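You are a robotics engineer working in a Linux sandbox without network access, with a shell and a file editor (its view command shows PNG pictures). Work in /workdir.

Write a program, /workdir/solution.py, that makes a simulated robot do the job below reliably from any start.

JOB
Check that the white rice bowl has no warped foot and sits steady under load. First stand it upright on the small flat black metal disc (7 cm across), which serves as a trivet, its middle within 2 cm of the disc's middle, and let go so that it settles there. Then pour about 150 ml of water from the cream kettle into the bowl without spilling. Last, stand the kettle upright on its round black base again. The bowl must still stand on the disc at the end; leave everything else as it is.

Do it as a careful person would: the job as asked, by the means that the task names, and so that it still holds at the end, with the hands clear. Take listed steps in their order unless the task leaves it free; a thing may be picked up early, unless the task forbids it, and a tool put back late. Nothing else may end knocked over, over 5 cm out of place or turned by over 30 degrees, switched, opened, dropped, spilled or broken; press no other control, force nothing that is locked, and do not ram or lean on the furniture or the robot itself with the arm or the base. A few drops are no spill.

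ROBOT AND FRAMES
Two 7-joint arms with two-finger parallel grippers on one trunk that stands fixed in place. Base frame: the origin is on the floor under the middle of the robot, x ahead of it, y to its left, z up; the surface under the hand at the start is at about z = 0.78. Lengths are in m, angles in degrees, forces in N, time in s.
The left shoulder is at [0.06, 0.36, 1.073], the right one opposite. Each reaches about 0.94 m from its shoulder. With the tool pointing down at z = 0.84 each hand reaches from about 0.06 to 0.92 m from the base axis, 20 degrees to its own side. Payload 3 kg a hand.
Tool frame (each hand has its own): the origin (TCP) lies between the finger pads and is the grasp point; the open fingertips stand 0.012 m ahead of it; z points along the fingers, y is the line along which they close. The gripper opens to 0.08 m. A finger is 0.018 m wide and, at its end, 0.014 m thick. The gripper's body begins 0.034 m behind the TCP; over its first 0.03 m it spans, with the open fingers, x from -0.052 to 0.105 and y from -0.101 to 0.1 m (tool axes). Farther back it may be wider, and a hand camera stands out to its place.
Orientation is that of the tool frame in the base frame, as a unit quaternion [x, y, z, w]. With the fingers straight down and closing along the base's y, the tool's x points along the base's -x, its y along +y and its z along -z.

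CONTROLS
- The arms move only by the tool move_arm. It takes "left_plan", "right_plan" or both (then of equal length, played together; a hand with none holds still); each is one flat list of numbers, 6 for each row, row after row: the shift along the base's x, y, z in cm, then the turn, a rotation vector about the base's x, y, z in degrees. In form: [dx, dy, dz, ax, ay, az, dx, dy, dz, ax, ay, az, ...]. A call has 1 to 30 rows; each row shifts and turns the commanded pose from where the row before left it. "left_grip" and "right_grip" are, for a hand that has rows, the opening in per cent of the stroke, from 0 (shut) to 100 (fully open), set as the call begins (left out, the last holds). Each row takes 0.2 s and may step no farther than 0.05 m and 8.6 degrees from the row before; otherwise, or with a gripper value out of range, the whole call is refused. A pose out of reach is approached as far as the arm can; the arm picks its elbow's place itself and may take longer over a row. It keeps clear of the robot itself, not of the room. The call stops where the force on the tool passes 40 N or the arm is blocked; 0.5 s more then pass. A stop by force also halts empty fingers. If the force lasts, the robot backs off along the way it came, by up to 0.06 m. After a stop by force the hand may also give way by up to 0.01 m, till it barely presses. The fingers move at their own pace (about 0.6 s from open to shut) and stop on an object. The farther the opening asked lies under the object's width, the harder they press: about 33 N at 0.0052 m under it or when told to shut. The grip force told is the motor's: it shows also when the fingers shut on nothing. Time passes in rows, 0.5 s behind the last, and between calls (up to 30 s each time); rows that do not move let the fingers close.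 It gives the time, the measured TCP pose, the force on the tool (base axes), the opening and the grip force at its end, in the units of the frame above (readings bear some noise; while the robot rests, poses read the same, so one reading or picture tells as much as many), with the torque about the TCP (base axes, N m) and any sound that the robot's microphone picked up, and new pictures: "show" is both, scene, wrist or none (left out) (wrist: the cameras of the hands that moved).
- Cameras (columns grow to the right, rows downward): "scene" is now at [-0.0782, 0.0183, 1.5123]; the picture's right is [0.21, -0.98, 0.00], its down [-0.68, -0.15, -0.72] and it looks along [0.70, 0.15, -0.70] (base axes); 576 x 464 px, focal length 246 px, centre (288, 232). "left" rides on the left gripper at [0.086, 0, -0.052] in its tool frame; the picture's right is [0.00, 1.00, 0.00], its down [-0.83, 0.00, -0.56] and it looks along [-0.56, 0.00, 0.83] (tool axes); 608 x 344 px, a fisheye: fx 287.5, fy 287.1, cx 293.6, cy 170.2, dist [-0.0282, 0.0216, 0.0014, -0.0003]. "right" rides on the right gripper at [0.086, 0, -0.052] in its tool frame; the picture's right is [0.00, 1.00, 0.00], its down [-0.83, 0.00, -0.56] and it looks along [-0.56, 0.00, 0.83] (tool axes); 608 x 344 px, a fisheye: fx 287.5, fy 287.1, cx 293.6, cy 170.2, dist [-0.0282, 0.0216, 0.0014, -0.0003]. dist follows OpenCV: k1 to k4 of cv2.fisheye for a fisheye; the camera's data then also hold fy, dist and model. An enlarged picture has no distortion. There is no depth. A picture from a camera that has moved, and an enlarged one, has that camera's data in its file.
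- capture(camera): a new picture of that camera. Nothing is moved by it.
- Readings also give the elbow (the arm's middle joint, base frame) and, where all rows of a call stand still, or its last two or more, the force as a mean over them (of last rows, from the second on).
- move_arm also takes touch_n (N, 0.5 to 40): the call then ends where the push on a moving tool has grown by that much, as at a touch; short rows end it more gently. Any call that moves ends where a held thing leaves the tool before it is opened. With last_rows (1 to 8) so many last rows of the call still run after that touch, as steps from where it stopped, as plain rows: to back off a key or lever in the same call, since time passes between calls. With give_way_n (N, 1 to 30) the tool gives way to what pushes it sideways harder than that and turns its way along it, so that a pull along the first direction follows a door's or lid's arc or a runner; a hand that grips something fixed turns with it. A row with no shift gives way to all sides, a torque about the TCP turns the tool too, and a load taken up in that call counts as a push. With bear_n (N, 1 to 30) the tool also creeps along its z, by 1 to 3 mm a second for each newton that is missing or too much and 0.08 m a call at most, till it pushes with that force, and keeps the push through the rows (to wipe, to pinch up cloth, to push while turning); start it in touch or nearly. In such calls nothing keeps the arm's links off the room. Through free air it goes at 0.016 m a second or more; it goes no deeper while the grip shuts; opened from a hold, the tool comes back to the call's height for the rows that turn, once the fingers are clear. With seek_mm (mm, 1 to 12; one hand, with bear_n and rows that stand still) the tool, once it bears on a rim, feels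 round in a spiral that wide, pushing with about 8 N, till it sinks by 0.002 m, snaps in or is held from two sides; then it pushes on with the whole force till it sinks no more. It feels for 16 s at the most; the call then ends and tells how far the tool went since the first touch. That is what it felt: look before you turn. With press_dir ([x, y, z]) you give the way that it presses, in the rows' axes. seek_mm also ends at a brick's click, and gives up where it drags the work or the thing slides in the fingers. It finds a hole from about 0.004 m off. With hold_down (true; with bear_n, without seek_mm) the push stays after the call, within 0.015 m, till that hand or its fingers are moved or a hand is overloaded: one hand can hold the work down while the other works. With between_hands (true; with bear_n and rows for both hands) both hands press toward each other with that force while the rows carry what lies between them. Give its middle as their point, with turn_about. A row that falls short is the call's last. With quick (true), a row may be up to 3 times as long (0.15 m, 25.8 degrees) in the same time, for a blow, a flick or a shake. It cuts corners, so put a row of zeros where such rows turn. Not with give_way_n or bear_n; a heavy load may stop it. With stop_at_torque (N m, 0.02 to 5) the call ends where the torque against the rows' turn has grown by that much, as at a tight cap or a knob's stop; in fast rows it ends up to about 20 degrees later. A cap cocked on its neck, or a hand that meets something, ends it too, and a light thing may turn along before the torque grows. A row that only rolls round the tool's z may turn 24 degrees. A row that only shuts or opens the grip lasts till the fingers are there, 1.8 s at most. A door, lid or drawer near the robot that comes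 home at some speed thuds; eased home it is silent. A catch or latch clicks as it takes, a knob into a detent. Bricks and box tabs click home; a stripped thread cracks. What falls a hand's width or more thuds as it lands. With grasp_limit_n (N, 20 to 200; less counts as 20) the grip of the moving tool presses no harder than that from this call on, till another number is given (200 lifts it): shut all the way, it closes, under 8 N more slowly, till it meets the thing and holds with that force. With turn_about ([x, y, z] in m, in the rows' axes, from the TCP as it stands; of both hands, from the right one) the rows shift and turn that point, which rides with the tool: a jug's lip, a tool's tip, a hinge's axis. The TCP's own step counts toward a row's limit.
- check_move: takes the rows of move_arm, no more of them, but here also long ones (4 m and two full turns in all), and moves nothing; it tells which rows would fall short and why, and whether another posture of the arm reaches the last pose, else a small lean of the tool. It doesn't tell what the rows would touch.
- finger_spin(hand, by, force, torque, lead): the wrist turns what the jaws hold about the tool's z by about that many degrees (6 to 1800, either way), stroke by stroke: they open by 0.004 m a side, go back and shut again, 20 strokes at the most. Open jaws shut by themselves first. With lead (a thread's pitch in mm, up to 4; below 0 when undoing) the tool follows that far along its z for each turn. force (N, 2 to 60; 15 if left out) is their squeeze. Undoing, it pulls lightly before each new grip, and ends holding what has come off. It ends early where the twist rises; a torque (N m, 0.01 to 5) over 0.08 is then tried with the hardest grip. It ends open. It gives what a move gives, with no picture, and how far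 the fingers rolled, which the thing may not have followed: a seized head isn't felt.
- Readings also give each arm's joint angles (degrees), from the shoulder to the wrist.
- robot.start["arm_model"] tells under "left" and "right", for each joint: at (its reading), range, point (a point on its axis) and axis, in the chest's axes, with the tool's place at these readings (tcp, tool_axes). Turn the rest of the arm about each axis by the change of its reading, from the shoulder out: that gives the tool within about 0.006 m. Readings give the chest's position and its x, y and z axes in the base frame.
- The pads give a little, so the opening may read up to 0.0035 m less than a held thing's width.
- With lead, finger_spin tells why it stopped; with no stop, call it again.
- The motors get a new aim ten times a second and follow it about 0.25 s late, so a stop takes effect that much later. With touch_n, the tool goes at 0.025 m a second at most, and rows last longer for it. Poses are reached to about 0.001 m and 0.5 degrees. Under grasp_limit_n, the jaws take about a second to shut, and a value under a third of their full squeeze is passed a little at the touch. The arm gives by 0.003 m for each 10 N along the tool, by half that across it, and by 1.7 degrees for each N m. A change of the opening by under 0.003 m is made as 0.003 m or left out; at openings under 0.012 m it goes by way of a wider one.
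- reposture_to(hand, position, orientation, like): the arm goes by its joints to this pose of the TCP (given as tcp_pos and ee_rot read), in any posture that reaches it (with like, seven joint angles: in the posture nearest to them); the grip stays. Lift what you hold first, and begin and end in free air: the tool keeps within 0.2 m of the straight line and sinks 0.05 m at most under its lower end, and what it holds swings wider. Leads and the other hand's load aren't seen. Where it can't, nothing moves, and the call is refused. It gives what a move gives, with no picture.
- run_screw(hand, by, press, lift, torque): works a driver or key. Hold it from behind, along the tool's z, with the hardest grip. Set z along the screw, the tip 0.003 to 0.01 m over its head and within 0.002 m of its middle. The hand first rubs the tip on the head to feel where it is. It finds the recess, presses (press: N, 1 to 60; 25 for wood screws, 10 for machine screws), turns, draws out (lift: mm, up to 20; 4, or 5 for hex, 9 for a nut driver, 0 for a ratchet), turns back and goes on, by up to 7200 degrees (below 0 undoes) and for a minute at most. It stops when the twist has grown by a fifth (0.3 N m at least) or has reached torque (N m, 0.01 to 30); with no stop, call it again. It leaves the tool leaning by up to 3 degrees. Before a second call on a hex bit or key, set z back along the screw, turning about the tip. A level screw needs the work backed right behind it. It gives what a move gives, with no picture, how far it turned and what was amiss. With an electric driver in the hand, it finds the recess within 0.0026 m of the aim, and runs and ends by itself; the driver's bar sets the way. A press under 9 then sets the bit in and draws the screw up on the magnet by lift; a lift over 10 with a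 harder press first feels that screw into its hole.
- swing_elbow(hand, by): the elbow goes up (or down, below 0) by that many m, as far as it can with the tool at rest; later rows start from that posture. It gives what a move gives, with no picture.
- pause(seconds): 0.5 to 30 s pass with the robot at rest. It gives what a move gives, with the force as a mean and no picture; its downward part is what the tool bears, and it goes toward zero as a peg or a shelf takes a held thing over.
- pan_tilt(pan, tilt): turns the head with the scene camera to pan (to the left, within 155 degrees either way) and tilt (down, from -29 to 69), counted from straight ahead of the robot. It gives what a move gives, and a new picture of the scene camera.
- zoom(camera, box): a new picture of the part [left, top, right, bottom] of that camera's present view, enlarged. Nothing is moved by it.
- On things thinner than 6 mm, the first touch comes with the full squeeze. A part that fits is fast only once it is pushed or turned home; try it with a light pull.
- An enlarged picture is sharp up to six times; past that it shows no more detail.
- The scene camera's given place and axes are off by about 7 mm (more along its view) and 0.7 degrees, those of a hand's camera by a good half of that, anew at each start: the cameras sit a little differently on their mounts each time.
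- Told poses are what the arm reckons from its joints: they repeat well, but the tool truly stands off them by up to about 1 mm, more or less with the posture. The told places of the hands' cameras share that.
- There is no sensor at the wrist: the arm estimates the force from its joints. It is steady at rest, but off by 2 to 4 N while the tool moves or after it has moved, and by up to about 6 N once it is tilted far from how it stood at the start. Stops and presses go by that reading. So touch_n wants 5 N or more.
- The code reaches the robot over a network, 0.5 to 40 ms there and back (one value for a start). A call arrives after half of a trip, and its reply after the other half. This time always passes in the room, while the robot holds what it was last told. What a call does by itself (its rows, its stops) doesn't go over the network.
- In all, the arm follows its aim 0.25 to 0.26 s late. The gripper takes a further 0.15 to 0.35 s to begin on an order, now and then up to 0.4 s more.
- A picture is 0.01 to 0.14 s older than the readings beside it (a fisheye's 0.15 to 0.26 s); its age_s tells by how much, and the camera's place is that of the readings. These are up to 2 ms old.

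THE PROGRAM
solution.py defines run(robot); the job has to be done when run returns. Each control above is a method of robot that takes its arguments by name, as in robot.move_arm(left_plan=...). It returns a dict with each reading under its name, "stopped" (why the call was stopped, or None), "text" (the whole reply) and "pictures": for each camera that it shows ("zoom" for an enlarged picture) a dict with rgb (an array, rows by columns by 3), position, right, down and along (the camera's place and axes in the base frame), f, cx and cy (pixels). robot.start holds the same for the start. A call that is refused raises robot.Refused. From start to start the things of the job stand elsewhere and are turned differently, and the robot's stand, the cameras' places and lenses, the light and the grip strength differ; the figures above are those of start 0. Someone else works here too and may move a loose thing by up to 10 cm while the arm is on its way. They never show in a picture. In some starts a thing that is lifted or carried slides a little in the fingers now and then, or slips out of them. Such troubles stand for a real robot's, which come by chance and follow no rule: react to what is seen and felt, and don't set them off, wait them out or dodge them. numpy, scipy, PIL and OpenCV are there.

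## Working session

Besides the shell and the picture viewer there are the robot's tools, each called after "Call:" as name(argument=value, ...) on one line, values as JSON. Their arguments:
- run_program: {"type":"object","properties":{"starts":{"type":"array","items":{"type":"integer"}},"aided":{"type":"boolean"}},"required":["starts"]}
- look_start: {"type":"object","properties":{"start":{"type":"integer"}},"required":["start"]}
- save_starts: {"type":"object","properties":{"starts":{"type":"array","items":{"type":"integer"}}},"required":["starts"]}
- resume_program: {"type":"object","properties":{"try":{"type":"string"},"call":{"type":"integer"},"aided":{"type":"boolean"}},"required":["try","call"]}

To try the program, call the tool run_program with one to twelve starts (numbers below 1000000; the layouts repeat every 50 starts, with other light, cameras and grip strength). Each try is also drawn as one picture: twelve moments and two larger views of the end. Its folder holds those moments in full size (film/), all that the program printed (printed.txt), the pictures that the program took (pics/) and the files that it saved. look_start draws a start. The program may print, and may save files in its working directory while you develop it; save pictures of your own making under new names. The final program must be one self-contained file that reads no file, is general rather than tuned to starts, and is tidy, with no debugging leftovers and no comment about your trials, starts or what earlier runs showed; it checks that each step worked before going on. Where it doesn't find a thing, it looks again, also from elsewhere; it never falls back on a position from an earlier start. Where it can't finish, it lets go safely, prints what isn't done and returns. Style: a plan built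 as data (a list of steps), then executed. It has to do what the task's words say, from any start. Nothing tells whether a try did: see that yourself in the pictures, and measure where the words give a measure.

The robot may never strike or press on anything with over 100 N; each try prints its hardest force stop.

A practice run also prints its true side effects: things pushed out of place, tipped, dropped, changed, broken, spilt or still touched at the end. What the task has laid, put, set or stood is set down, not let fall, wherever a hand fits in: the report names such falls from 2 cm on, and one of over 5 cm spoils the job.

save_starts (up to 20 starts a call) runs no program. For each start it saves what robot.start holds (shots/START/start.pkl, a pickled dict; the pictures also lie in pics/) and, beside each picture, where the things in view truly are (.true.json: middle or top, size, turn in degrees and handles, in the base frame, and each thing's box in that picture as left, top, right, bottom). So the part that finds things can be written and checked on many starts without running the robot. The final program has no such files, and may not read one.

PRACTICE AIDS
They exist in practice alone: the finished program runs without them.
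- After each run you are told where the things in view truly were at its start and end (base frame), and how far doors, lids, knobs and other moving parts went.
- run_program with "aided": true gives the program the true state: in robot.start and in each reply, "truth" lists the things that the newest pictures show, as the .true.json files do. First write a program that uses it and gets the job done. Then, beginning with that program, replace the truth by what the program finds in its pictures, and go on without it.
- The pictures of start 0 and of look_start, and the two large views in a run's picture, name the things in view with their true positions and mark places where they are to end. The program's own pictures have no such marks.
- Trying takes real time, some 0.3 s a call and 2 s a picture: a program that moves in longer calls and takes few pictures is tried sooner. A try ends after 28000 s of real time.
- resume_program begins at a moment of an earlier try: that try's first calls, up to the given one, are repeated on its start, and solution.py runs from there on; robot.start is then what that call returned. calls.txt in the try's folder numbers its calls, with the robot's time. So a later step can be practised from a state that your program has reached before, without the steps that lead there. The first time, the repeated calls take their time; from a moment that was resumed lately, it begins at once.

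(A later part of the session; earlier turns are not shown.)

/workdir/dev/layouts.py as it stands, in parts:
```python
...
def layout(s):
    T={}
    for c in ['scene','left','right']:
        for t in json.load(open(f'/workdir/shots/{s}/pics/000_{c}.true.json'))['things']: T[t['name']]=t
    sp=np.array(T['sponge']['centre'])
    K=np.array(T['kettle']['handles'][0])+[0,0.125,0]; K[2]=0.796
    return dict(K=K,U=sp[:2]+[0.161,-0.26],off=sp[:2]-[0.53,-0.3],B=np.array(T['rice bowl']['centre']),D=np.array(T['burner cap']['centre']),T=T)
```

Call:
run_program(starts=[25], aided=true)

```text
start 25: the program ran to its end; ended at 62 s after 26 calls; force stops 0; side effects: kettle tipped; kettle is still touched; picture: runs/008_start25/film.png
truly, at the start (base frame, m): rice bowl middle [0.655, -0.087, 0.812], turned -166.0 degrees; burner cap middle [0.465, -0.102, 0.788], turned 49.0 degrees; kettle middle [0.79, -0.329, 0.894], turned -90.0 degrees; urn lid middle [0.691, -0.56, 1.187], turned -90.0 degrees; urn tap lever middle [0.535, -0.56, 0.953], turned to 0.0 degrees (shut 0.0, open 60.0); urn heat dial middle [0.582, -0.5, 0.831], turned to 180.0 degrees (shut 180.0, open 0.0); kettle lid middle [0.791, -0.301, 0.995], turned to -0.0 degrees (shut 0.0, open 82.0); urn middle [0.665, -0.56, 0.975], turned -90.0 degrees; mug middle [0.713, 0.186, 0.828], turned -80.0 degrees; kettle switch middle [0.693, -0.353, 0.818], turned to -0.0 degrees (shut 0.0, open 14.0); sponge middle [0.53, -0.3, 0.795]; mug middle [0.846, 0.061, 0.828], turned -103.0 degrees; mug middle [0.851, -0.065, 0.828], turned -86.0 degrees; tea towel middle [0.371, -0.603, 0.781], its own corners [[0.291, -0.45, 0.782], [0.289, -0.746, 0.781], [0.442, -0.753, 0.781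], [0.444, -0.457, 0.782]], 100% lying open
truly, at the end (base frame, m): rice bowl middle [0.655, -0.087, 0.812], turned -166.0 degrees; burner cap middle [0.465, -0.102, 0.788], turned 49.0 degrees; kettle middle [0.509, -0.142, 0.997], turned -160.0 degrees; kettle base top [0.79, -0.298, 0.797], turned 0.0 degrees; kettle lid middle [0.588, -0.111, 1.059], turned to -0.0 degrees (shut 0.0, open 82.0); kettle switch middle [0.414, -0.077, 0.95], turned to -0.0 degrees (shut 0.0, open 14.0); microwave power dial middle [0.59, 0.547, 0.974], turned to 180.0 degrees (shut 0.0, open 180.0); sponge middle [0.53, -0.3, 0.795]; microwave timer dial middle [0.59, 0.547, 0.877], turned to -0.0 degrees (shut 0.0, open 300.0); urn tap lever middle [0.535, -0.56, 0.953], turned to 0.0 degrees (shut 0.0, open 60.0); urn heat dial middle [0.582, -0.5, 0.831], turned to 180.0 degrees (shut 180.0, open 0.0); kettle base middle [0.79, -0.298, 0.791], turned -90.0 degrees; lunch box lid middle [0.427, 0.72, 0.847], turned to -0.0 degrees (shut 0.0, open 105.0)
truly, parts that move: urn tap lever turns from 0 (shut) to 60 (open) degrees: 0 at the start, 0 to 0 on the way, 0 at the end; urn heat dial turns from 180 (shut) to 0 (open) degrees: 180 at the start, 180 to 180 on the way, 180 at the end; kettle lid turns from 0 (shut) to 82 (open) degrees: -0 at the start, -0 to 0.6 on the way, -0 at the end; kettle switch turns from 0 (shut) to 14 (open) degrees: -0 at the start, -0 to -0 on the way, -0 at the end; microwave power dial turns from 0 (shut) to 180 (open) degrees: 180 at the start, 180 to 180 on the way, 180 at the end; microwave timer dial turns from 0 (shut) to 300 (open) degrees: -0 at the start, -0 to -0 on the way, -0 at the end; lunch box lid turns from 0 (shut) to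 105 (open) degrees: -0 at the start, -0 to -0 on the way, -0 at the end; tea table right drawer slides from 0 (shut) to 320 (open) mm: 0 at the start, 0 to 0 on the way, 0 at the end
knob t 13.2 [0.7901, -0.2851, 1.0203] dip 109.8 F [0.2, 1.6, 1.4] M [-0.04, -0.06, 0.05] op 0.0222 43.5 | k [0.79, -0.33, 0.894] -90.0 tilt 0 [0.79, -0.423, 0.909] 
twisted t 16.5 [0.7998, -0.2905, 1.0203] dip 110.3 F [1.0, -0.4, 5.4] M [-0.11, 0.21, 0.12] op 0.0222 44.5 | k [0.765, -0.318, 0.894] -142.0 tilt 0 [0.691, -0.376, 0.909] 
[16.4, 30.7, -10.4, 87.7, -12.7, 48.9, 55.2] -0.0
knob t 25.3 [0.8005, -0.2901, 1.0193] dip 109.7 F [-1.1, 0.7, 1.0] M [0.06, 0.04, 0.01] op 0.0226 43.9 | k [0.765, -0.318, 0.894] -142.0 tilt 0 [0.692, -0.376, 0.909] 
twisted t 28.6 [0.8027, -0.3019, 1.0202] dip 110.0 F [0.4, 1.5, 1.1] M [-0.11, 0.27, 0.0] op 0.0226 44.3 | k [0.76, -0.291, 0.894] 166.0 tilt 0 [0.669, -0.268, 0.909] 
[17.9, 31.5, -13.5, 86.8, -10.1, 49.3, 54.0] 0.6
K [ 0.79  -0.298  0.796]
plan 240 -16.6908520053402 0.04978746692825109 9.578455564967335 68.75493540065726 [[  0.865  -0.317   0.98  346.      0.      0.   ]
 [  0.865  -0.317   1.03  346.      0.      0.   ]
 [  0.807  -0.302   1.07  346.      5.      0.   ]
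 [  0.68   -0.268   1.02  -10.     35.      0.   ]
 [  0.641  -0.092   1.     20.     38.      0.   ]
 [  0.641  -0.092   0.92   20.     55.      0.   ]
 [  0.641  -0.092   0.92   20.     85.      0.   ]] [[ -32.   22.   47.  134. -153.   69.  -28.]
 [ -84.   67.  129.  161. -119.   98.  -76.]
 [ -80.   81.  111.  156. -115.   65. -111.]
 [ -46.   67.  105.  107.  -67.   93. -135.]]
repost [ -37.  -22.   54.  144. -135.   41.  -17.] [-38.7, -22.3, 55.3, 143.8, -135.7, 40.4, -16.3]
at t 42.7 [0.691, -0.2728, 0.9419] dip 0.0 F [-1.3, 2.8, 3.8] M [-0.14, 0.74, -0.48] op 0.0557 0.0 | k [0.759, -0.291, 0.894] 166.0 tilt 0 [0.669, -0.268, 0.909] 
shut t 47.8 [0.691, -0.2729, 0.942] dip 0.0 F [-1.6, 3.2, 3.8] M [-0.14, 0.69, -0.46] op 0.0 34.1 | k [0.76, -0.291, 0.894] 166.0 tilt 0 [0.67, -0.268, 0.909] 
lifted t 50.9 [0.6909, -0.2737, 0.9902] dip 0.3 F [-0.4, 3.1, -9.1] M [0.22, 1.53, -0.64] op 0.0 34.4 | k [0.759, -0.291, 0.938] 166.0 tilt 1 [0.669, -0.268, 0.956] 
via t 56.5 [0.7553, -0.1206, 1.0564] dip 11.2 F [2.0, 5.2, -11.8] M [0.4, 0.46, -0.77] op 0.0 34.6 | k [0.766, -0.178, 0.992] 99.0 tilt 13 [0.751, -0.091, 1.027] 
over t 62.1 [0.4851, -0.1491, 1.0805] dip 37.0 F [-1.2, 1.5, -9.7] M [0.04, 0.39, -0.01] op 0.0 34.2 | k [0.509, -0.142, 0.997] -160.0 tilt 38 [0.449, -0.163, 1.067] 
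[17.9, -19.1, -1.3, 144.6, -124.6, -2.7, -59.3]
```

```bash
cd /workdir && ls dev runs && cat dev/kin.py && cat dev/proto.py && cat dev/e5.py
```

```text
dev:
cam.py
e1.py
e2.py
e3.py
e4.py
e5.py
kin.py
layouts.py
lib.py
mont.py
proto.py
summ.py

runs:
003_start0
004_start0
005_start0
006_start0
006_start3
007_start0
007_start3
008_start25
import cv2
import numpy as np
from scipy.spatial.transform import Rotation as Rot

UP = np.array([0.0, 0.0, 1.0])
LEVEL = np.array([[0.0, 0.0, 1.0], [0.0, -1.0, 0.0], [1.0, 0.0, 0.0]])


def heading(deg):
    a = np.radians(deg)
    return np.stack([np.cos(a), np.sin(a), np.zeros_like(a)], -1)


def spin(axis, deg):
    a = np.radians(deg)
    i, j = (axis + 1) % 3, (axis + 2) % 3
    R = np.zeros(np.shape(a) + (3, 3))
    R[..., axis, axis] = 1
    R[..., i, i] = R[..., j, j] = np.cos(a)
    R[..., j, i], R[..., i, j] = np.sin(a), -np.sin(a)
    return R


def tool_axes(yaw, dip, roll):
    return spin(2, yaw) @ spin(1, dip) @ LEVEL @ spin(2, roll)


def apply(R, v):
    return np.einsum('...ij,...j->...i', R, v)


class Arm:
    def __init__(self, start, hand):
        m = start['arm_model'][hand]
        chest, origin = np.array(start['chest axes']).T, np.array(start['chest position'])
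        self.hand = hand
        self.inner = 1 if hand == 'right' else -1
        self.zero = np.radians(m['at'])
        self.low, self.high = np.radians(m['range']).T
        self.points = np.array(m['point']) @ chest.T + origin
        axes = np.array(m['axis']) @ chest.T
        self.axes = axes / np.linalg.norm(axes, axis=1, keepdims=True)
        self.cross = [np.cross(np.eye(3), a) for a in self.axes]
        self.tcp = np.array(m['tcp']) @ chest.T + origin
        self.tool = Rot.from_matrix(chest @ np.array(m['tool_axes']).T).as_matrix()

    def forward(self, q):
        R, t = np.eye(3), np.zeros(q.shape[:-1] + (3,))
        points, axes = [], []
        for i, K in enumerate(self.cross):
            point = R @ self.points[i] + t
            d = (q[..., i] - self.zero[i])[..., None, None]
            R = R @ (np.eye(3) + np.sin(d) * K + (1 - np.cos(d)) * (K @ K))
            t = point - R @ self.points[i]
            points.append(point)
            axes.append(R @ self.axes[i])
        return R @ self.tcp + t, R @ self.tool, np.stack(points, -2), np.stack(axes, -2)

    def step(self, q, p, R):
        tcp, tool, points, axes = self.forward(q)
        turn = Rot.from_matrix(R @ tool.swapaxes(-1, -2)).as_rotvec()
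        error = np.concatenate([p - tcp, 0.3 * turn], -1)
        J = np.concatenate([np.cross(axes, tcp[:, None] - points), 0.3 * axes], -1)
        dq = (J @ np.linalg.solve(J.swapaxes(1, 2) @ J + 2e-5 * np.eye(6), error[..., None]))[..., 0]
        dq *= np.minimum(1, 0.4 / (np.abs(dq).max(1, keepdims=True) + 1e-9))
        return np.clip(q + dq, self.low, self.high), np.linalg.norm(error, axis=1)

    def follow(self, q, ps, Rs):
        track, miss = [], np.zeros(len(q))
        for p, R in zip(ps, Rs):
            for _ in range(3):
                q, error = self.step(q, p, R)
            track.append(q)
            miss = np.maximum(miss, error)
        return np.array(track), miss

    def postures(self, p, R, tries=120, apart=0.25):
        q = np.random.default_rng(0).uniform(self.low, self.high, (tries, 7))
        q[:, :3] *= 0.6
        q[:, 1] = np.abs(q[:, 1])
        for _ in range(40):
            q, error = self.step(q, p, R)
        found = []
        for k in np.argsort(-self.room(q)):
            if error[k] < 1e-3 and self.room(q[k]) > 6 and all(np.abs(q[k] - f).max() > apart for f in found):
                found.append(q[k])
        return np.array(found).reshape(-1, 7)

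    def room(self, q):
        return np.degrees(np.minimum(q - self.low, self.high - q).min(-1))

    def balls(self, q):
        tcp, tool, points, axes = self.forward(q)
        shoulder, upper, elbow, wrist = (points[..., i, :] for i in (1, 2, 3, 5))
        fore = axes[..., 4, :] * -np.sign(((elbow - wrist) * axes[..., 4, :]).sum(-1, keepdims=True))
        side = self.inner * axes[..., 5, :]
        x, y, z = tool[..., 0], tool[..., 1], tool[..., 2]
        rods = [(shoulder, upper, 0.075, 4),
                (elbow - 0.05 * axes[..., 3, :], elbow + 0.05 * axes[..., 3, :], 0.075, 2),
                (wrist - 0.36 * fore, wrist - 0.18 * fore, 0.065, 3),
                (wrist - 0.18 * fore + 0.05 * side, wrist + 0.075 * side, 0.055, 4),
                (wrist, wrist, 0.06, 1),
                (tcp - 0.215 * z, tcp - 0.11 * z, 0.05, 3),
                (tcp - 0.125 * z - 0.05 * x, tcp - 0.125 * z + 0.05 * x, 0.04, 2),
                (tcp - 0.066 * z - 0.075 * y, tcp - 0.066 * z + 0.075 * y, 0.034, 5),
                (tcp - 0.06 * z + 0.09 * x, tcp - 0.06 * z + 0.09 * x, 0.028, 1)]
        centres = [a + (b - a) * s for a, b, _, n in rods for s in np.linspace(0, 1, n)]
        return np.stack(centres, -2), np.array([r for _, _, r, n in rods for _ in range(n)])


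def gap_to_post(balls, foot, radius, top):
    centres, radii = balls
    out = np.hypot(centres[..., 0] - foot[0], centres[..., 1] - foot[1]) - radius
    over = centres[..., 2] - top
    return (np.where((out > 0) & (over > 0), np.hypot(out, over), np.maximum(out, over)) - radii).min(-1)


def gap_to_box(balls, low, high):
    centres, radii = balls
    d = np.maximum(np.array(low) - centres, centres - np.array(high))
    return (np.linalg.norm(np.maximum(d, 0), axis=-1) + np.minimum(d.max(-1), 0) - radii).min(-1)


def gap_to_balls(balls, others):
    gaps = [(np.linalg.norm(balls[0] - c, axis=-1) - balls[1] - r).min(-1) for c, r in zip(*others)]
    return np.min(gaps, 0)


def between(keys, counts):
    keys = np.asarray(keys, float)
    legs = [keys[i] + np.multiply.outer(np.arange(1, n + 1) / n, keys[i + 1] - keys[i]) for i, n in enumerate(counts)]
    return np.concatenate(legs)
np.set_printoptions(precision=3,suppress=True,linewidth=200)
LIP=np.array([0.039,0,0.1795])
def poses(keys,off=np.zeros(3)):
    R=tool_axes(keys[...,3],keys[...,4],keys[...,5]); return keys[...,:3]-R@off,R
class Bot:
    def __init__(s,robot):
        s.r=robot; s.T={}; s.upd(robot.start); s.arm={h:Arm(robot.start,h) for h in('left','right')}
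    def upd(s,rep):
        if 'left_tcp_pos' in rep: s.s=rep
        for t in rep.get('truth',[]) or []: s.T[t['name']]=t
        if rep.get('stopped'): print('STOP',rep['stopped'][:120])
        return rep
    def pose(s,h): return np.array(s.s[h+'_tcp_pos']),Rot.from_quat(s.s[h+'_ee_rot']).as_matrix()
    def q(s,h): return np.radians(s.s[h+'_joint angles'])
    def through(s,h,ps,Rs,v=0.03,w=6,grip=None,show=None,base=None,**k):
        p0,R0=base or s.pose(h); rows=[]
        for p,R in zip(ps,Rs):
            d=p-p0; rv=Rot.from_matrix(R@R0.T).as_rotvec(degrees=True)
            n=int(max(1,np.ceil(np.linalg.norm(d)/v),np.ceil(np.linalg.norm(rv)/w)))
            rows+=[np.r_[d*100/n,rv/n]]*n; p0,R0=p,R
        return s.play(h,rows,grip,show,**k)
    def play(s,h,rows,grip=None,show=None,**k):
        for i in range(0,len(rows),30):
            a={h+'_plan':[float(x) for x in np.ravel(rows[i:i+30])]}
            if grip is not None: a[h+'_grip']=grip
            if show and i+30>=len(rows): a['show']=show
            rep=s.upd(s.r.move_arm(**a,**k))
            if rep['stopped']: break
        return rep
    def go(s,h,p,R=None,**k):
        rep=s.through(h,[np.array(p)],[s.pose(h)[1] if R is None else R],**k)
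        e=np.linalg.norm(s.pose(h)[0]-p)
        if e>0.005: print('short by',round(e,3))
        return rep
    def grip(s,h,g,n=6,**k): return s.play(h,[np.zeros(6)]*n,grip=g,**k)
    def repost(s,h,p,R,q):
        s.upd(s.r.reposture_to(hand=h,position=[float(x) for x in p],orientation=[float(x) for x in Rot.from_matrix(R).as_quat()],like=[float(x) for x in np.degrees(q)]))
        print('repost',np.degrees(q).round(),s.s[h+'_joint angles'])
def brief(b,h,tag):
    x=b.s; k=b.T['kettle']; R=b.pose(h)[1]
    print(tag,'t',x['t'],x[h+'_tcp_pos'],'dip %.1f'%np.degrees(np.arctan2(-R[2,2],R[2,0])),'F',x[h+'_ft_force'],'M',x[h+'_wrist_torque'],'op',x[h+'_opening'],x[h+'_gripper_force'],'| k',k['centre'],k['yaw'],'tilt',k['tilt'],k['handles'][0],{a:v for a,v in k.items() if a not in('name','centre','size','yaw','tilt','handles','foot_top_z','box')} or '')
def twist(b,h,K,az,by,dip,yaw0):
    t=np.linspace(0,1,int(abs(by)/4)+2); a=az+by*t
    ps=K+0.221*UP-0.013*heading(a); Rs=tool_axes(yaw0+by*t,dip+0*t,180+0*t)
    z=Rs[0][:,2]
    b.go(h,ps[0]+[0,0,0.05],Rs[0],grip=55); b.go(h,ps[0]+[0,0,0.003],Rs[0],v=0.012)
    b.grip(h,0,show='both'); brief(b,h,'knob')
    b.through(h,ps[1:]+[0,0,0.003],Rs[1:],show='scene'); brief(b,h,'twisted'); print(b.s[h+'_joint angles'],b.T['kettle lid']['now'])
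    b.grip(h,55); b.go(h,b.pose(h)[0]+[0,0,0.05])
def plan_carry(A,K,az,B,U):
    yaw=az+180; R=tool_axes(yaw,0,0); g=K+0.145*UP+0.102*heading(az)
    qs=A.postures(g,R); C=[]
    for i in range(len(qs)):
        for py in (20,45,70,90):
            for vy in (-30,-10,10):
              for vz in (1.12,1.22):
                lip=g+R@LIP; P=np.array([B[0],B[1],0.92])-0.015*heading(py)
                C.append((i,[[*lip,yaw,0,0],[*(lip+0.05*UP),yaw,0,0],[*(lip+0.09*UP-0.06*heading(yaw)),yaw,5,0],[0.68,K[1]+0.03,vz-0.1,vy,35,0],[P[0],P[1],1.0,py,38,0],[*P,py,55,0],[*P,py,85,0]]))
    keys=np.array([c[1] for c in C]).swapaxes(0,1); q0=qs[[c[0] for c in C]]
    ps,Rs=poses(between(keys,[1,2,8,12,4,4]),LIP); Q,miss=A.follow(q0,ps,Rs); Bl=A.balls(Q)
    gap=np.min([gap_to_post(Bl,U,0.16,1.22),gap_to_post(Bl,B,0.066,0.86),(Bl[0][...,2]-Bl[1]).min(-1)-0.80],0).min(0)
    jump=np.degrees(np.abs(np.diff(Q,axis=0)).max((0,2)))
    sc=np.min([gap,A.room(Q).min(0)/400,(30-jump)/300],0)-miss*20; i=np.argmax(sc)
    print('plan',len(C),sc[i],gap[i],A.room(Q).min(0)[i],jump[i],keys[:,i],np.degrees(Q[[0,10,22,-1],i]).round())
    return q0[i],keys[:,i],g,R
def run(robot):
    b=Bot(robot); h='right'; A=b.arm[h]
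    K=np.array(b.T['kettle']['handles'][0])+[0,0.125,0]; K[2]=0.796
    B=np.array(b.T['rice bowl']['centre']); U=np.array(b.T['sponge']['centre'][:2])+[0.161,-0.26]
    b.go('left',[0.42,0.52,1.25])
    b.go(h,[0.48,K[1]+0.05,1.2])
    dip=70 if K[0]<0.85 else 55
    b.go(h,K+[-0.05,0,0.33],tool_axes(12,dip,180))
    twist(b,h,K,-90,-52,dip,12)
    az=b.T['kettle']['yaw']
    twist(b,h,K,az,-195-az,dip,12)
    az=b.T['kettle']['yaw']; k=b.T['kettle']; K[:2]=(np.array(k['handles'][0])-0.125*heading(az))[:2]; print('K',K)
    q0,keys,g,R=plan_carry(A,K,az,B,U)
    z=R[:,2]; pre=g-z*0.075; hi=pre+[-0.02,0,0.18]
    t=np.linspace(0,1,4)[1:,None]
    Q,_=A.follow(q0[None],np.r_[g+(pre-g)*t,pre+(hi-pre)*t][:,None],[R[None]]*6)
    b.go(h,hi+[0,0,0.05]); b.repost(h,hi,R,Q[-1,0])
    b.go(h,pre,R,grip=70,show='wrist'); b.go(h,g,R,v=0.012,touch_n=7,show='wrist'); brief(b,h,'at')
    b.grip(h,0,n=10,show='both',grasp_limit_n=20,give_way_n=6); brief(b,h,'shut')
    b.grip(h,0,n=2,grasp_limit_n=200)
    b.through(h,*poses(between(keys[:2],[8]),LIP),show='both'); brief(b,h,'lifted')
    b.through(h,*poses(between(keys[1:4],[4,10]),LIP),show='both'); brief(b,h,'via')
    b.through(h,*poses(between(keys[3:5],[12]),LIP),show='both'); brief(b,h,'over'); print(b.s[h+'_joint angles'])
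```

```bash
cd /workdir && cat dev/cam.py dev/layouts.py dev/mont.py && cat shots/0/pics/000_scene.true.json | head -c 5000
```

```text
import json, cv2, numpy as np
def load(p):
    d=json.load(open(p[:-4]+'.json')); d={k:(np.array(v) if isinstance(v,list) else v) for k,v in d.items()}
    d['rgb']=cv2.imread(p)[:,:,::-1].copy(); return d
def project(c,P):
    P=np.asarray(P,float)-c['position']
    x,y,z=P@c['right'],P@c['down'],P@c['along']
    if c.get('model')=='fisheye':
        r=np.hypot(x,y); th=np.arctan2(r,z); k=c['dist']; t2=th*th
        s=th*(1+t2*(k[0]+t2*(k[1]+t2*(k[2]+t2*k[3]))))/np.maximum(r,1e-9)
        return np.stack([c['cx']+c['f']*x*s,c['cy']+c['fy']*y*s],-1)
    return np.stack([c['cx']+c['f']*x/z,c['cy']+c.get('fy',c['f'])*y/z],-1)
def rays(c,uv):
    uv=np.asarray(uv,float)
    x=(uv[...,0]-c['cx'])/c['f']; y=(uv[...,1]-c['cy'])/c.get('fy',c['f'])
    if c.get('model')=='fisheye':
        rd=np.hypot(x,y); th=rd.copy(); k=c['dist']
        for _ in range(8):
            t2=th*th; th=rd/(1+t2*(k[0]+t2*(k[1]+t2*(k[2]+t2*k[3]))))
        s=np.sin(th)/np.maximum(rd,1e-9); x,y,z=x*s,y*s,np.cos(th)
    else: z=np.ones_like(x)
    d=x[...,None]*c['right']+y[...,None]*c['down']+z[...,None]*c['along']
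    return d/np.linalg.norm(d,axis=-1,keepdims=True)
def onplane(c,uv,axis,val):
    d=rays(c,uv); t=(val-c['position'][axis])/d[...,axis]
    return c['position']+d*t[...,None]
def rectify(c,o,u,v,nu,nv,res):
    U,V=np.meshgrid(np.arange(nu)*res,np.arange(nv)*res)
    P=np.array(o)+U[...,None]*np.array(u)+V[...,None]*np.array(v)
    m=project(c,P).astype(np.float32)
    return cv2.remap(c['rgb'],m[...,0],m[...,1],cv2.INTER_CUBIC)
def grid(im,res,x0,y0,sx,sy,step=0.01):
    im=im.copy(); n=int(round(step/res))
    ov=im.copy()
    for i in range(0,im.shape[1],n):
        cv2.line(ov,(i,0),(i,im.shape[0]),(255,0,0) if (i//n)%5==0 else (255,255,0),1)
        if (i//n)%2==0: cv2.putText(im,'%d'%round((x0+sx*i*res)*1000),(i+1,12),0,0.4,(255,0,0),1)
    for j in range(0,im.shape[0],n):
        cv2.line(ov,(0,j),(im.shape[1],j),(255,0,0) if (j//n)%5==0 else (255,255,0),1)
        cv2.putText(im,'%d'%round((y0+sy*j*res)*1000),(0,j-1),0,0.4,(255,0,0),1)
    return cv2.addWeighted(im,0.75,ov,0.25,0)
import json,numpy as np
def layout(s):
    T={}
    for c in ['scene','left','right']:
        for t in json.load(open(f'/workdir/shots/{s}/pics/000_{c}.true.json'))['things']: T[t['name']]=t
    sp=np.array(T['sponge']['centre'])
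    K=np.array(T['kettle']['handles'][0])+[0,0.125,0]; K[2]=0.796
    return dict(K=K,U=sp[:2]+[0.161,-0.26],off=sp[:2]-[0.53,-0.3],B=np.array(T['rice bowl']['centre']),D=np.array(T['burner cap']['centre']),T=T)
import sys, cv2, numpy as np
def mont(paths, out, cols=3, scale=1.0, labels=None):
    ims=[]
    for i,p in enumerate(paths):
        im=cv2.imread(p) if isinstance(p,str) else p
        if scale!=1: im=cv2.resize(im,None,fx=scale,fy=scale,interpolation=cv2.INTER_AREA if scale<1 else cv2.INTER_CUBIC)
        im=im.copy()
        if labels: cv2.putText(im,str(labels[i]),(5,20),0,0.6,(0,0,255),2)
        ims.append(im)
    h=max(i.shape[0] for i in ims); w=max(i.shape[1] for i in ims)
    rows=(len(ims)+cols-1)//cols
    M=np.zeros((rows*h,cols*w,3),np.uint8)
    for k,im in enumerate(ims):
        r,c=divmod(k,cols); M[r*h:r*h+im.shape[0],c*w:c*w+im.shape[1]]=im
    cv2.imwrite(out,M)
if __name__=='__main__':
    out=sys.argv[1]; cols=int(sys.argv[2]); sc=float(sys.argv[3]); P=sys.argv[4:]
    mont(P,out,cols,sc,[p[-22:] for p in P])
{"time_s": 0.0, "things": [{"name": "rice bowl", "centre": [0.587, 0.112, 0.812], "size": [0.132, 0.129, 0.063], "yaw": 122.0, "tilt": 0, "foot_top_z": [0.78, 0.843], "box": [284, 222, 318, 249]}, {"name": "burner cap", "centre": [0.376, 0.333, 0.788], "size": [0.07, 0.07, 0.017], "yaw": -163.0, "tilt": 0, "foot_top_z": [0.78, 0.797], "box": [220, 267, 240, 284]}, {"name": "kettle", "centre": [0.79, -0.129, 0.894], "size": [0.219, 0.156, 0.196], "yaw": -90.0, "tilt": 0, "foot_top_z": [0.796, 0.992], "handles": [[0.79, -0.223, 0.909]], "box": [337, 171, 397, 227]}, {"name": "kettle lid", "centre": [0.791, -0.101, 0.995], "handles": [[0.79, -0.085, 1.018]], "moves": "turns", "axis": [1.0, 0.0, 0.0], "pivot": [0.79, -0.16, 0.995], "now":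 -0.0, "shut_open": [0.0, 82.0], "box": [353, 169, 382, 186]}, {"name": "urn lid", "centre": [0.691, -0.56, 1.187], "size": [0.236, 0.236, 0.057], "yaw": -90.0, "tilt": 0, "foot_top_z": [1.158, 1.215], "handles": [[0.691, -0.56, 1.208]], "box": [496, 139, 576, 182]}, {"name": "microwave power dial", "centre": [0.59, 0.547, 0.974], "handles": [[0.59, 0.547, 0.974]], "moves": "turns", "axis": [1.0, 0.0, 0.0], "pivot": [0.604, 0.547, 0.974], "now": 180.0, "shut_open": [0.0, 180.0], "box": [183, 185, 196, 198]}, {"name": "kettle switch", "centre": [0.693, -0.153, 0.818], "handles": [[0.689, -0.156, 0.822]], "moves": "turns", "axis": [0.5, -0.87, 0.0], "pivot": [0.727, -0.134, 0.818], "now": -0.0, "shut_open": [0.0, 14.0], "box": [364, 223, 374, 232]}, {"name": "sponge", "centre": [0.53, -0.3, 0.795], "corners": [[0.552, -0.247, 0.797], [0.491, -0.258, 0.797], [0.508, -0.353, 0.797], [0.569, -0.342, 0.793]], "top_z": 0.81, "box": [394, 260, 429, 279]}, {"name": "urn tap lever", "centre": [0.535, -0.56, 0.953], "handles": [[0.535, -0.56, 0.966]], "moves": "turns", "axis": [0.0, -1.0, 0.0], "pivot": [0.535, -0.56, 0.928], "now": 0.0, "shut_open": [0.0, 60.0], "box": [511, 243, 528, 257]}, {"name": "microwave timer dial", "centre": [0.59, 0.547, 0.877], "handles": [[0.59, 0.547, 0.877]], "moves": "turns", "axis": [1.0, 0.0, 0.0], "pivot": [0.604, 0.547, 0.877], "now": -0.0, "shut_open": [0.0, 300.0], "box": [191, 205, 202, 218]}, {"name": "mug", "centre": [0.713, 0.386, 0.828], "size": [0.117, 0.078, 0.095], "yaw": -80.0, "tilt": 0, "foot_top_z": [0.78, 0.875], "handles": [[0.723, 0.335, 0.834]], "box": [230, 193, 258, 220]}, {"name": "urn heat dial", "centre": [0.582, -0.5, 0.831], "handles": [[0.584, -0.501, 0.831]], "moves": "turns", "axis": [-0.88, 0.48, 0.0], "pivot": [0.591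, -0.505, 0.831], "now": 180.0, "shut_open": [180.0, 0.0], "box": [466, 256, 477, 266]}, {"name": "kettle base", "centre": [0.79, -0.098, 0.791], "size": [0.179, 0.179, 0.023], "yaw": -90.0, "tilt": 0, "foot_top_z": [0.78, 0.803], "box": [334, 206, 376, 232]}]}
```

View /workdir/start0/pics/000_scene.png

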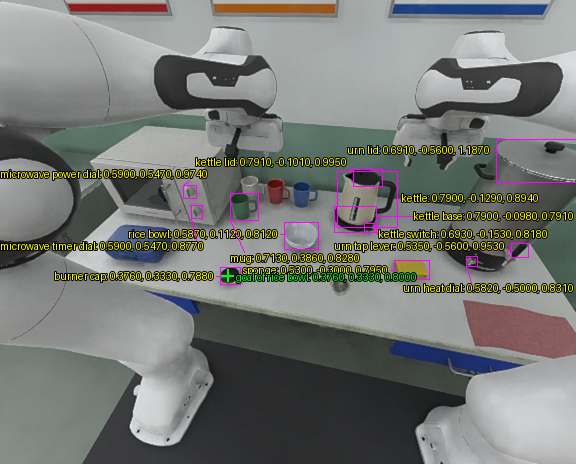

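View /workdir/runs/008_start25/film.png

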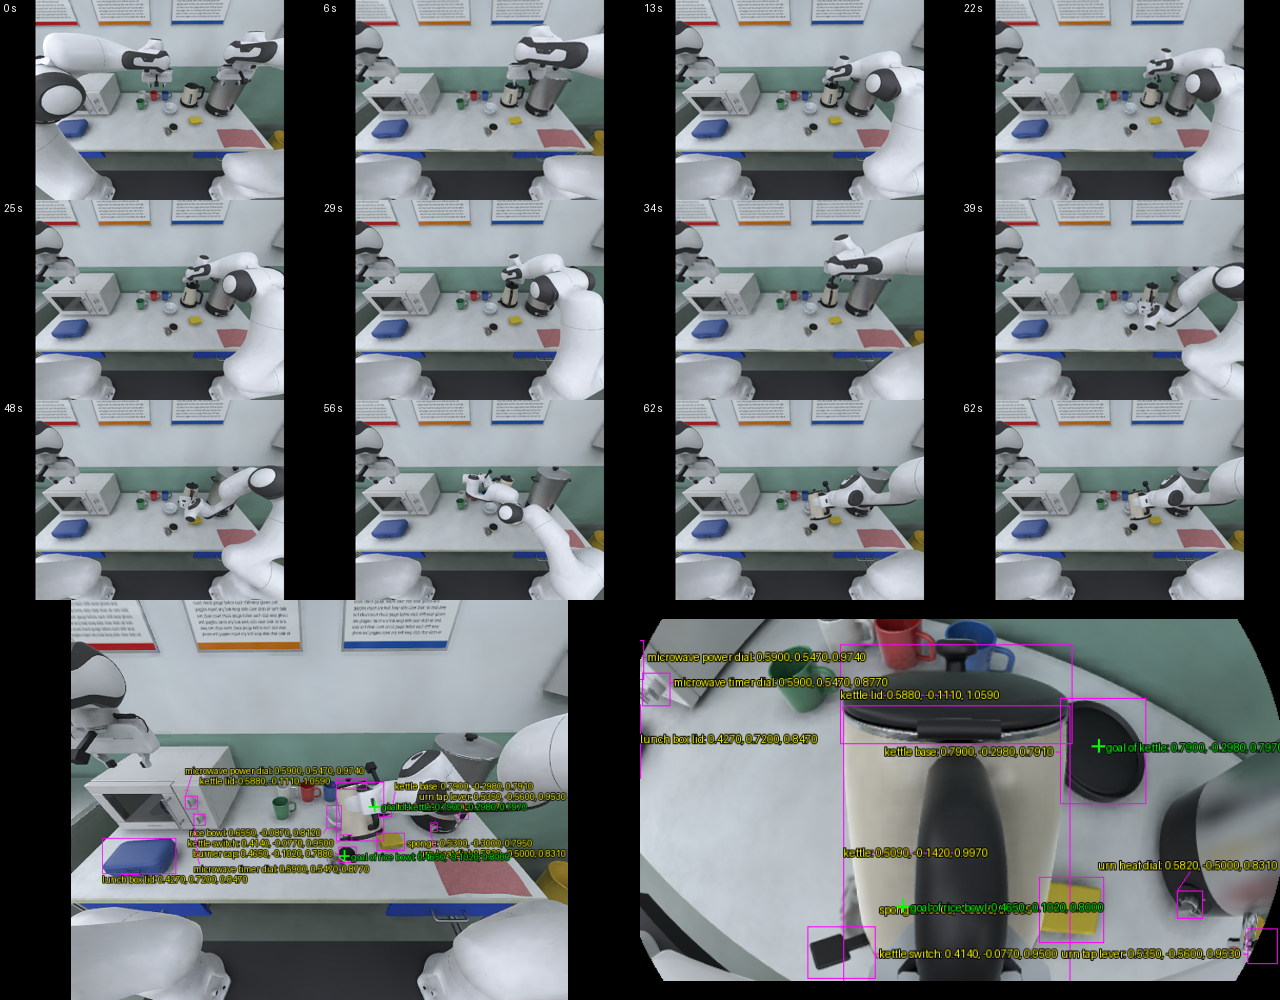

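```bash
cd /workdir && python3 -c "
import sys; sys.path.insert(0,'dev')
from layouts import *
np.set_printoptions(precision=3,suppress=True)
for s in range(40):
    L=layout(s); print(s,'K',L['K'][:2],'U',L['U'],'B',L['B'][:2],'D',L['D'][:2],'off',L['off'])
"
```

```text
0 K [ 0.79  -0.098] U [ 0.691 -0.56 ] B [0.587 0.112] D [0.376 0.333] off [0. 0.]
1 K [ 0.79  -0.082] U [ 0.691 -0.56 ] B [0.636 0.241] D [0.333 0.413] off [0. 0.]
2 K [ 0.708 -0.092] U [ 0.691 -0.51 ] B [0.607 0.169] D [0.371 0.134] off [0.   0.05]
3 K [ 0.79  -0.066] U [ 0.691 -0.56 ] B [0.621 0.127] D [0.481 0.113] off [0. 0.]
4 K [ 0.79  -0.338] U [ 0.691 -0.61 ] B [0.555 0.112] D [ 0.379 -0.144] off [ 0.   -0.05]
5 K [ 0.84  -0.248] U [ 0.741 -0.56 ] B [0.612 0.222] D [0.433 0.04 ] off [0.05 0.  ]
6 K [ 0.79  -0.199] U [ 0.691 -0.56 ] B [0.541 0.239] D [0.371 0.037] off [0. 0.]
7 K [ 0.84  -0.236] U [ 0.741 -0.56 ] B [ 0.734 -0.045] D [0.495 0.332] off [0.05 0.  ]
8 K [ 0.88  -0.192] U [ 0.691 -0.61 ] B [0.652 0.328] D [0.403 0.279] off [ 0.   -0.05]
9 K [ 0.88  -0.092] U [ 0.691 -0.51 ] B [0.775 0.202] D [0.363 0.291] off [0.   0.05]
10 K [ 0.88  -0.192] U [ 0.691 -0.61 ] B [ 0.669 -0.053] D [ 0.421 -0.044] off [ 0.   -0.05]
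11 K [ 0.79  -0.162] U [ 0.691 -0.51 ] B [0.664 0.042] D [0.342 0.037] off [0.   0.05]
12 K [ 0.79  -0.125] U [ 0.691 -0.61 ] B [0.571 0.076] D [0.373 0.214] off [ 0.   -0.05]
13 K [ 0.84  -0.294] U [ 0.741 -0.56 ] B [ 0.654 -0.075] D [0.537 0.219] off [0.05 0.  ]
14 K [ 0.828 -0.092] U [ 0.691 -0.51 ] B [0.566 0.415] D [0.337 0.394] off [0.   0.05]
15 K [ 0.754 -0.192] U [ 0.691 -0.61 ] B [0.415 0.208] D [0.42  0.013] off [ 0.   -0.05]
16 K [ 0.879 -0.142] U [ 0.741 -0.56 ] B [0.606 0.137] D [0.436 0.174] off [0.05 0.  ]
17 K [ 0.79  -0.192] U [ 0.691 -0.56 ] B [0.572 0.234] D [0.41  0.186] off [0. 0.]
18 K [ 0.84  -0.264] U [ 0.741 -0.56 ] B [0.643 0.044] D [ 0.402 -0.124] off [0.05 0.  ]
19 K [ 0.79  -0.035] U [ 0.691 -0.51 ] B [0.526 0.304] D [0.436 0.454] off [0.   0.05]
20 K [ 0.827 -0.142] U [ 0.691 -0.56 ] B [0.718 0.13 ] D [0.464 0.32 ] off [0. 0.]
21 K [ 0.79  -0.268] U [ 0.691 -0.56 ] B [ 0.638 -0.031] D [ 0.419 -0.148] off [0. 0.]
22 K [ 0.856 -0.142] U [ 0.691 -0.56 ] B [0.721 0.114] D [0.414 0.291] off [0. 0.]
23 K [ 0.79 -0.13] U [ 0.691 -0.61 ] B [0.62  0.072] D [0.317 0.223] off [ 0.   -0.05]
24 K [ 0.79  -0.013] U [ 0.691 -0.51 ] B [0.617 0.254] D [0.332 0.318] off [0.   0.05]
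25 K [ 0.79  -0.298] U [ 0.691 -0.56 ] B [ 0.655 -0.087] D [ 0.465 -0.102] off [0. 0.]
26 K [ 0.79  -0.086] U [ 0.691 -0.56 ] B [0.617 0.167] D [0.379 0.462] off [0. 0.]
27 K [ 0.79  -0.141] U [ 0.691 -0.51 ] B [0.493 0.231] D [0.462 0.415] off [0.   0.05]
28 K [ 0.79  -0.172] U [ 0.691 -0.56 ] B [0.592 0.143] D [0.373 0.376] off [0. 0.]
29 K [ 0.84  -0.181] U [ 0.741 -0.56 ] B [0.684 0.088] D [0.481 0.176] off [0.05 0.  ]
30 K [ 0.84  -0.092] U [ 0.691 -0.51 ] B [0.636 0.19 ] D [0.412 0.055] off [0.   0.05]
31 K [ 0.79  -0.115] U [ 0.691 -0.61 ] B [0.666 0.1  ] D [0.43  0.343] off [ 0.   -0.05]
32 K [ 0.695 -0.192] U [ 0.691 -0.61 ] B [0.552 0.025] D [0.352 0.311] off [ 0.   -0.05]
33 K [ 0.84 -0.28] U [ 0.741 -0.56 ] B [0.678 0.018] D [ 0.503 -0.146] off [0.05 0.  ]
34 K [ 0.719 -0.142] U [ 0.691 -0.56 ] B [0.608 0.113] D [0.485 0.384] off [0. 0.]
35 K [ 0.704 -0.142] U [ 0.691 -0.56 ] B [0.506 0.062] D [0.356 0.209] off [0. 0.]
36 K [ 0.79  -0.204] U [ 0.691 -0.56 ] B [0.664 0.062] D [0.475 0.294] off [0. 0.]
37 K [ 0.79  -0.249] U [ 0.691 -0.56 ] B [0.547 0.105] D [ 0.321 -0.119] off [0. 0.]
38 K [ 0.722 -0.142] U [ 0.691 -0.56 ] B [0.426 0.221] D [0.373 0.049] off [0. 0.]
39 K [ 0.79 -0.23] U [ 0.691 -0.56 ] B [0.682 0.033] D [0.439 0.163] off [0. 0.]
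```

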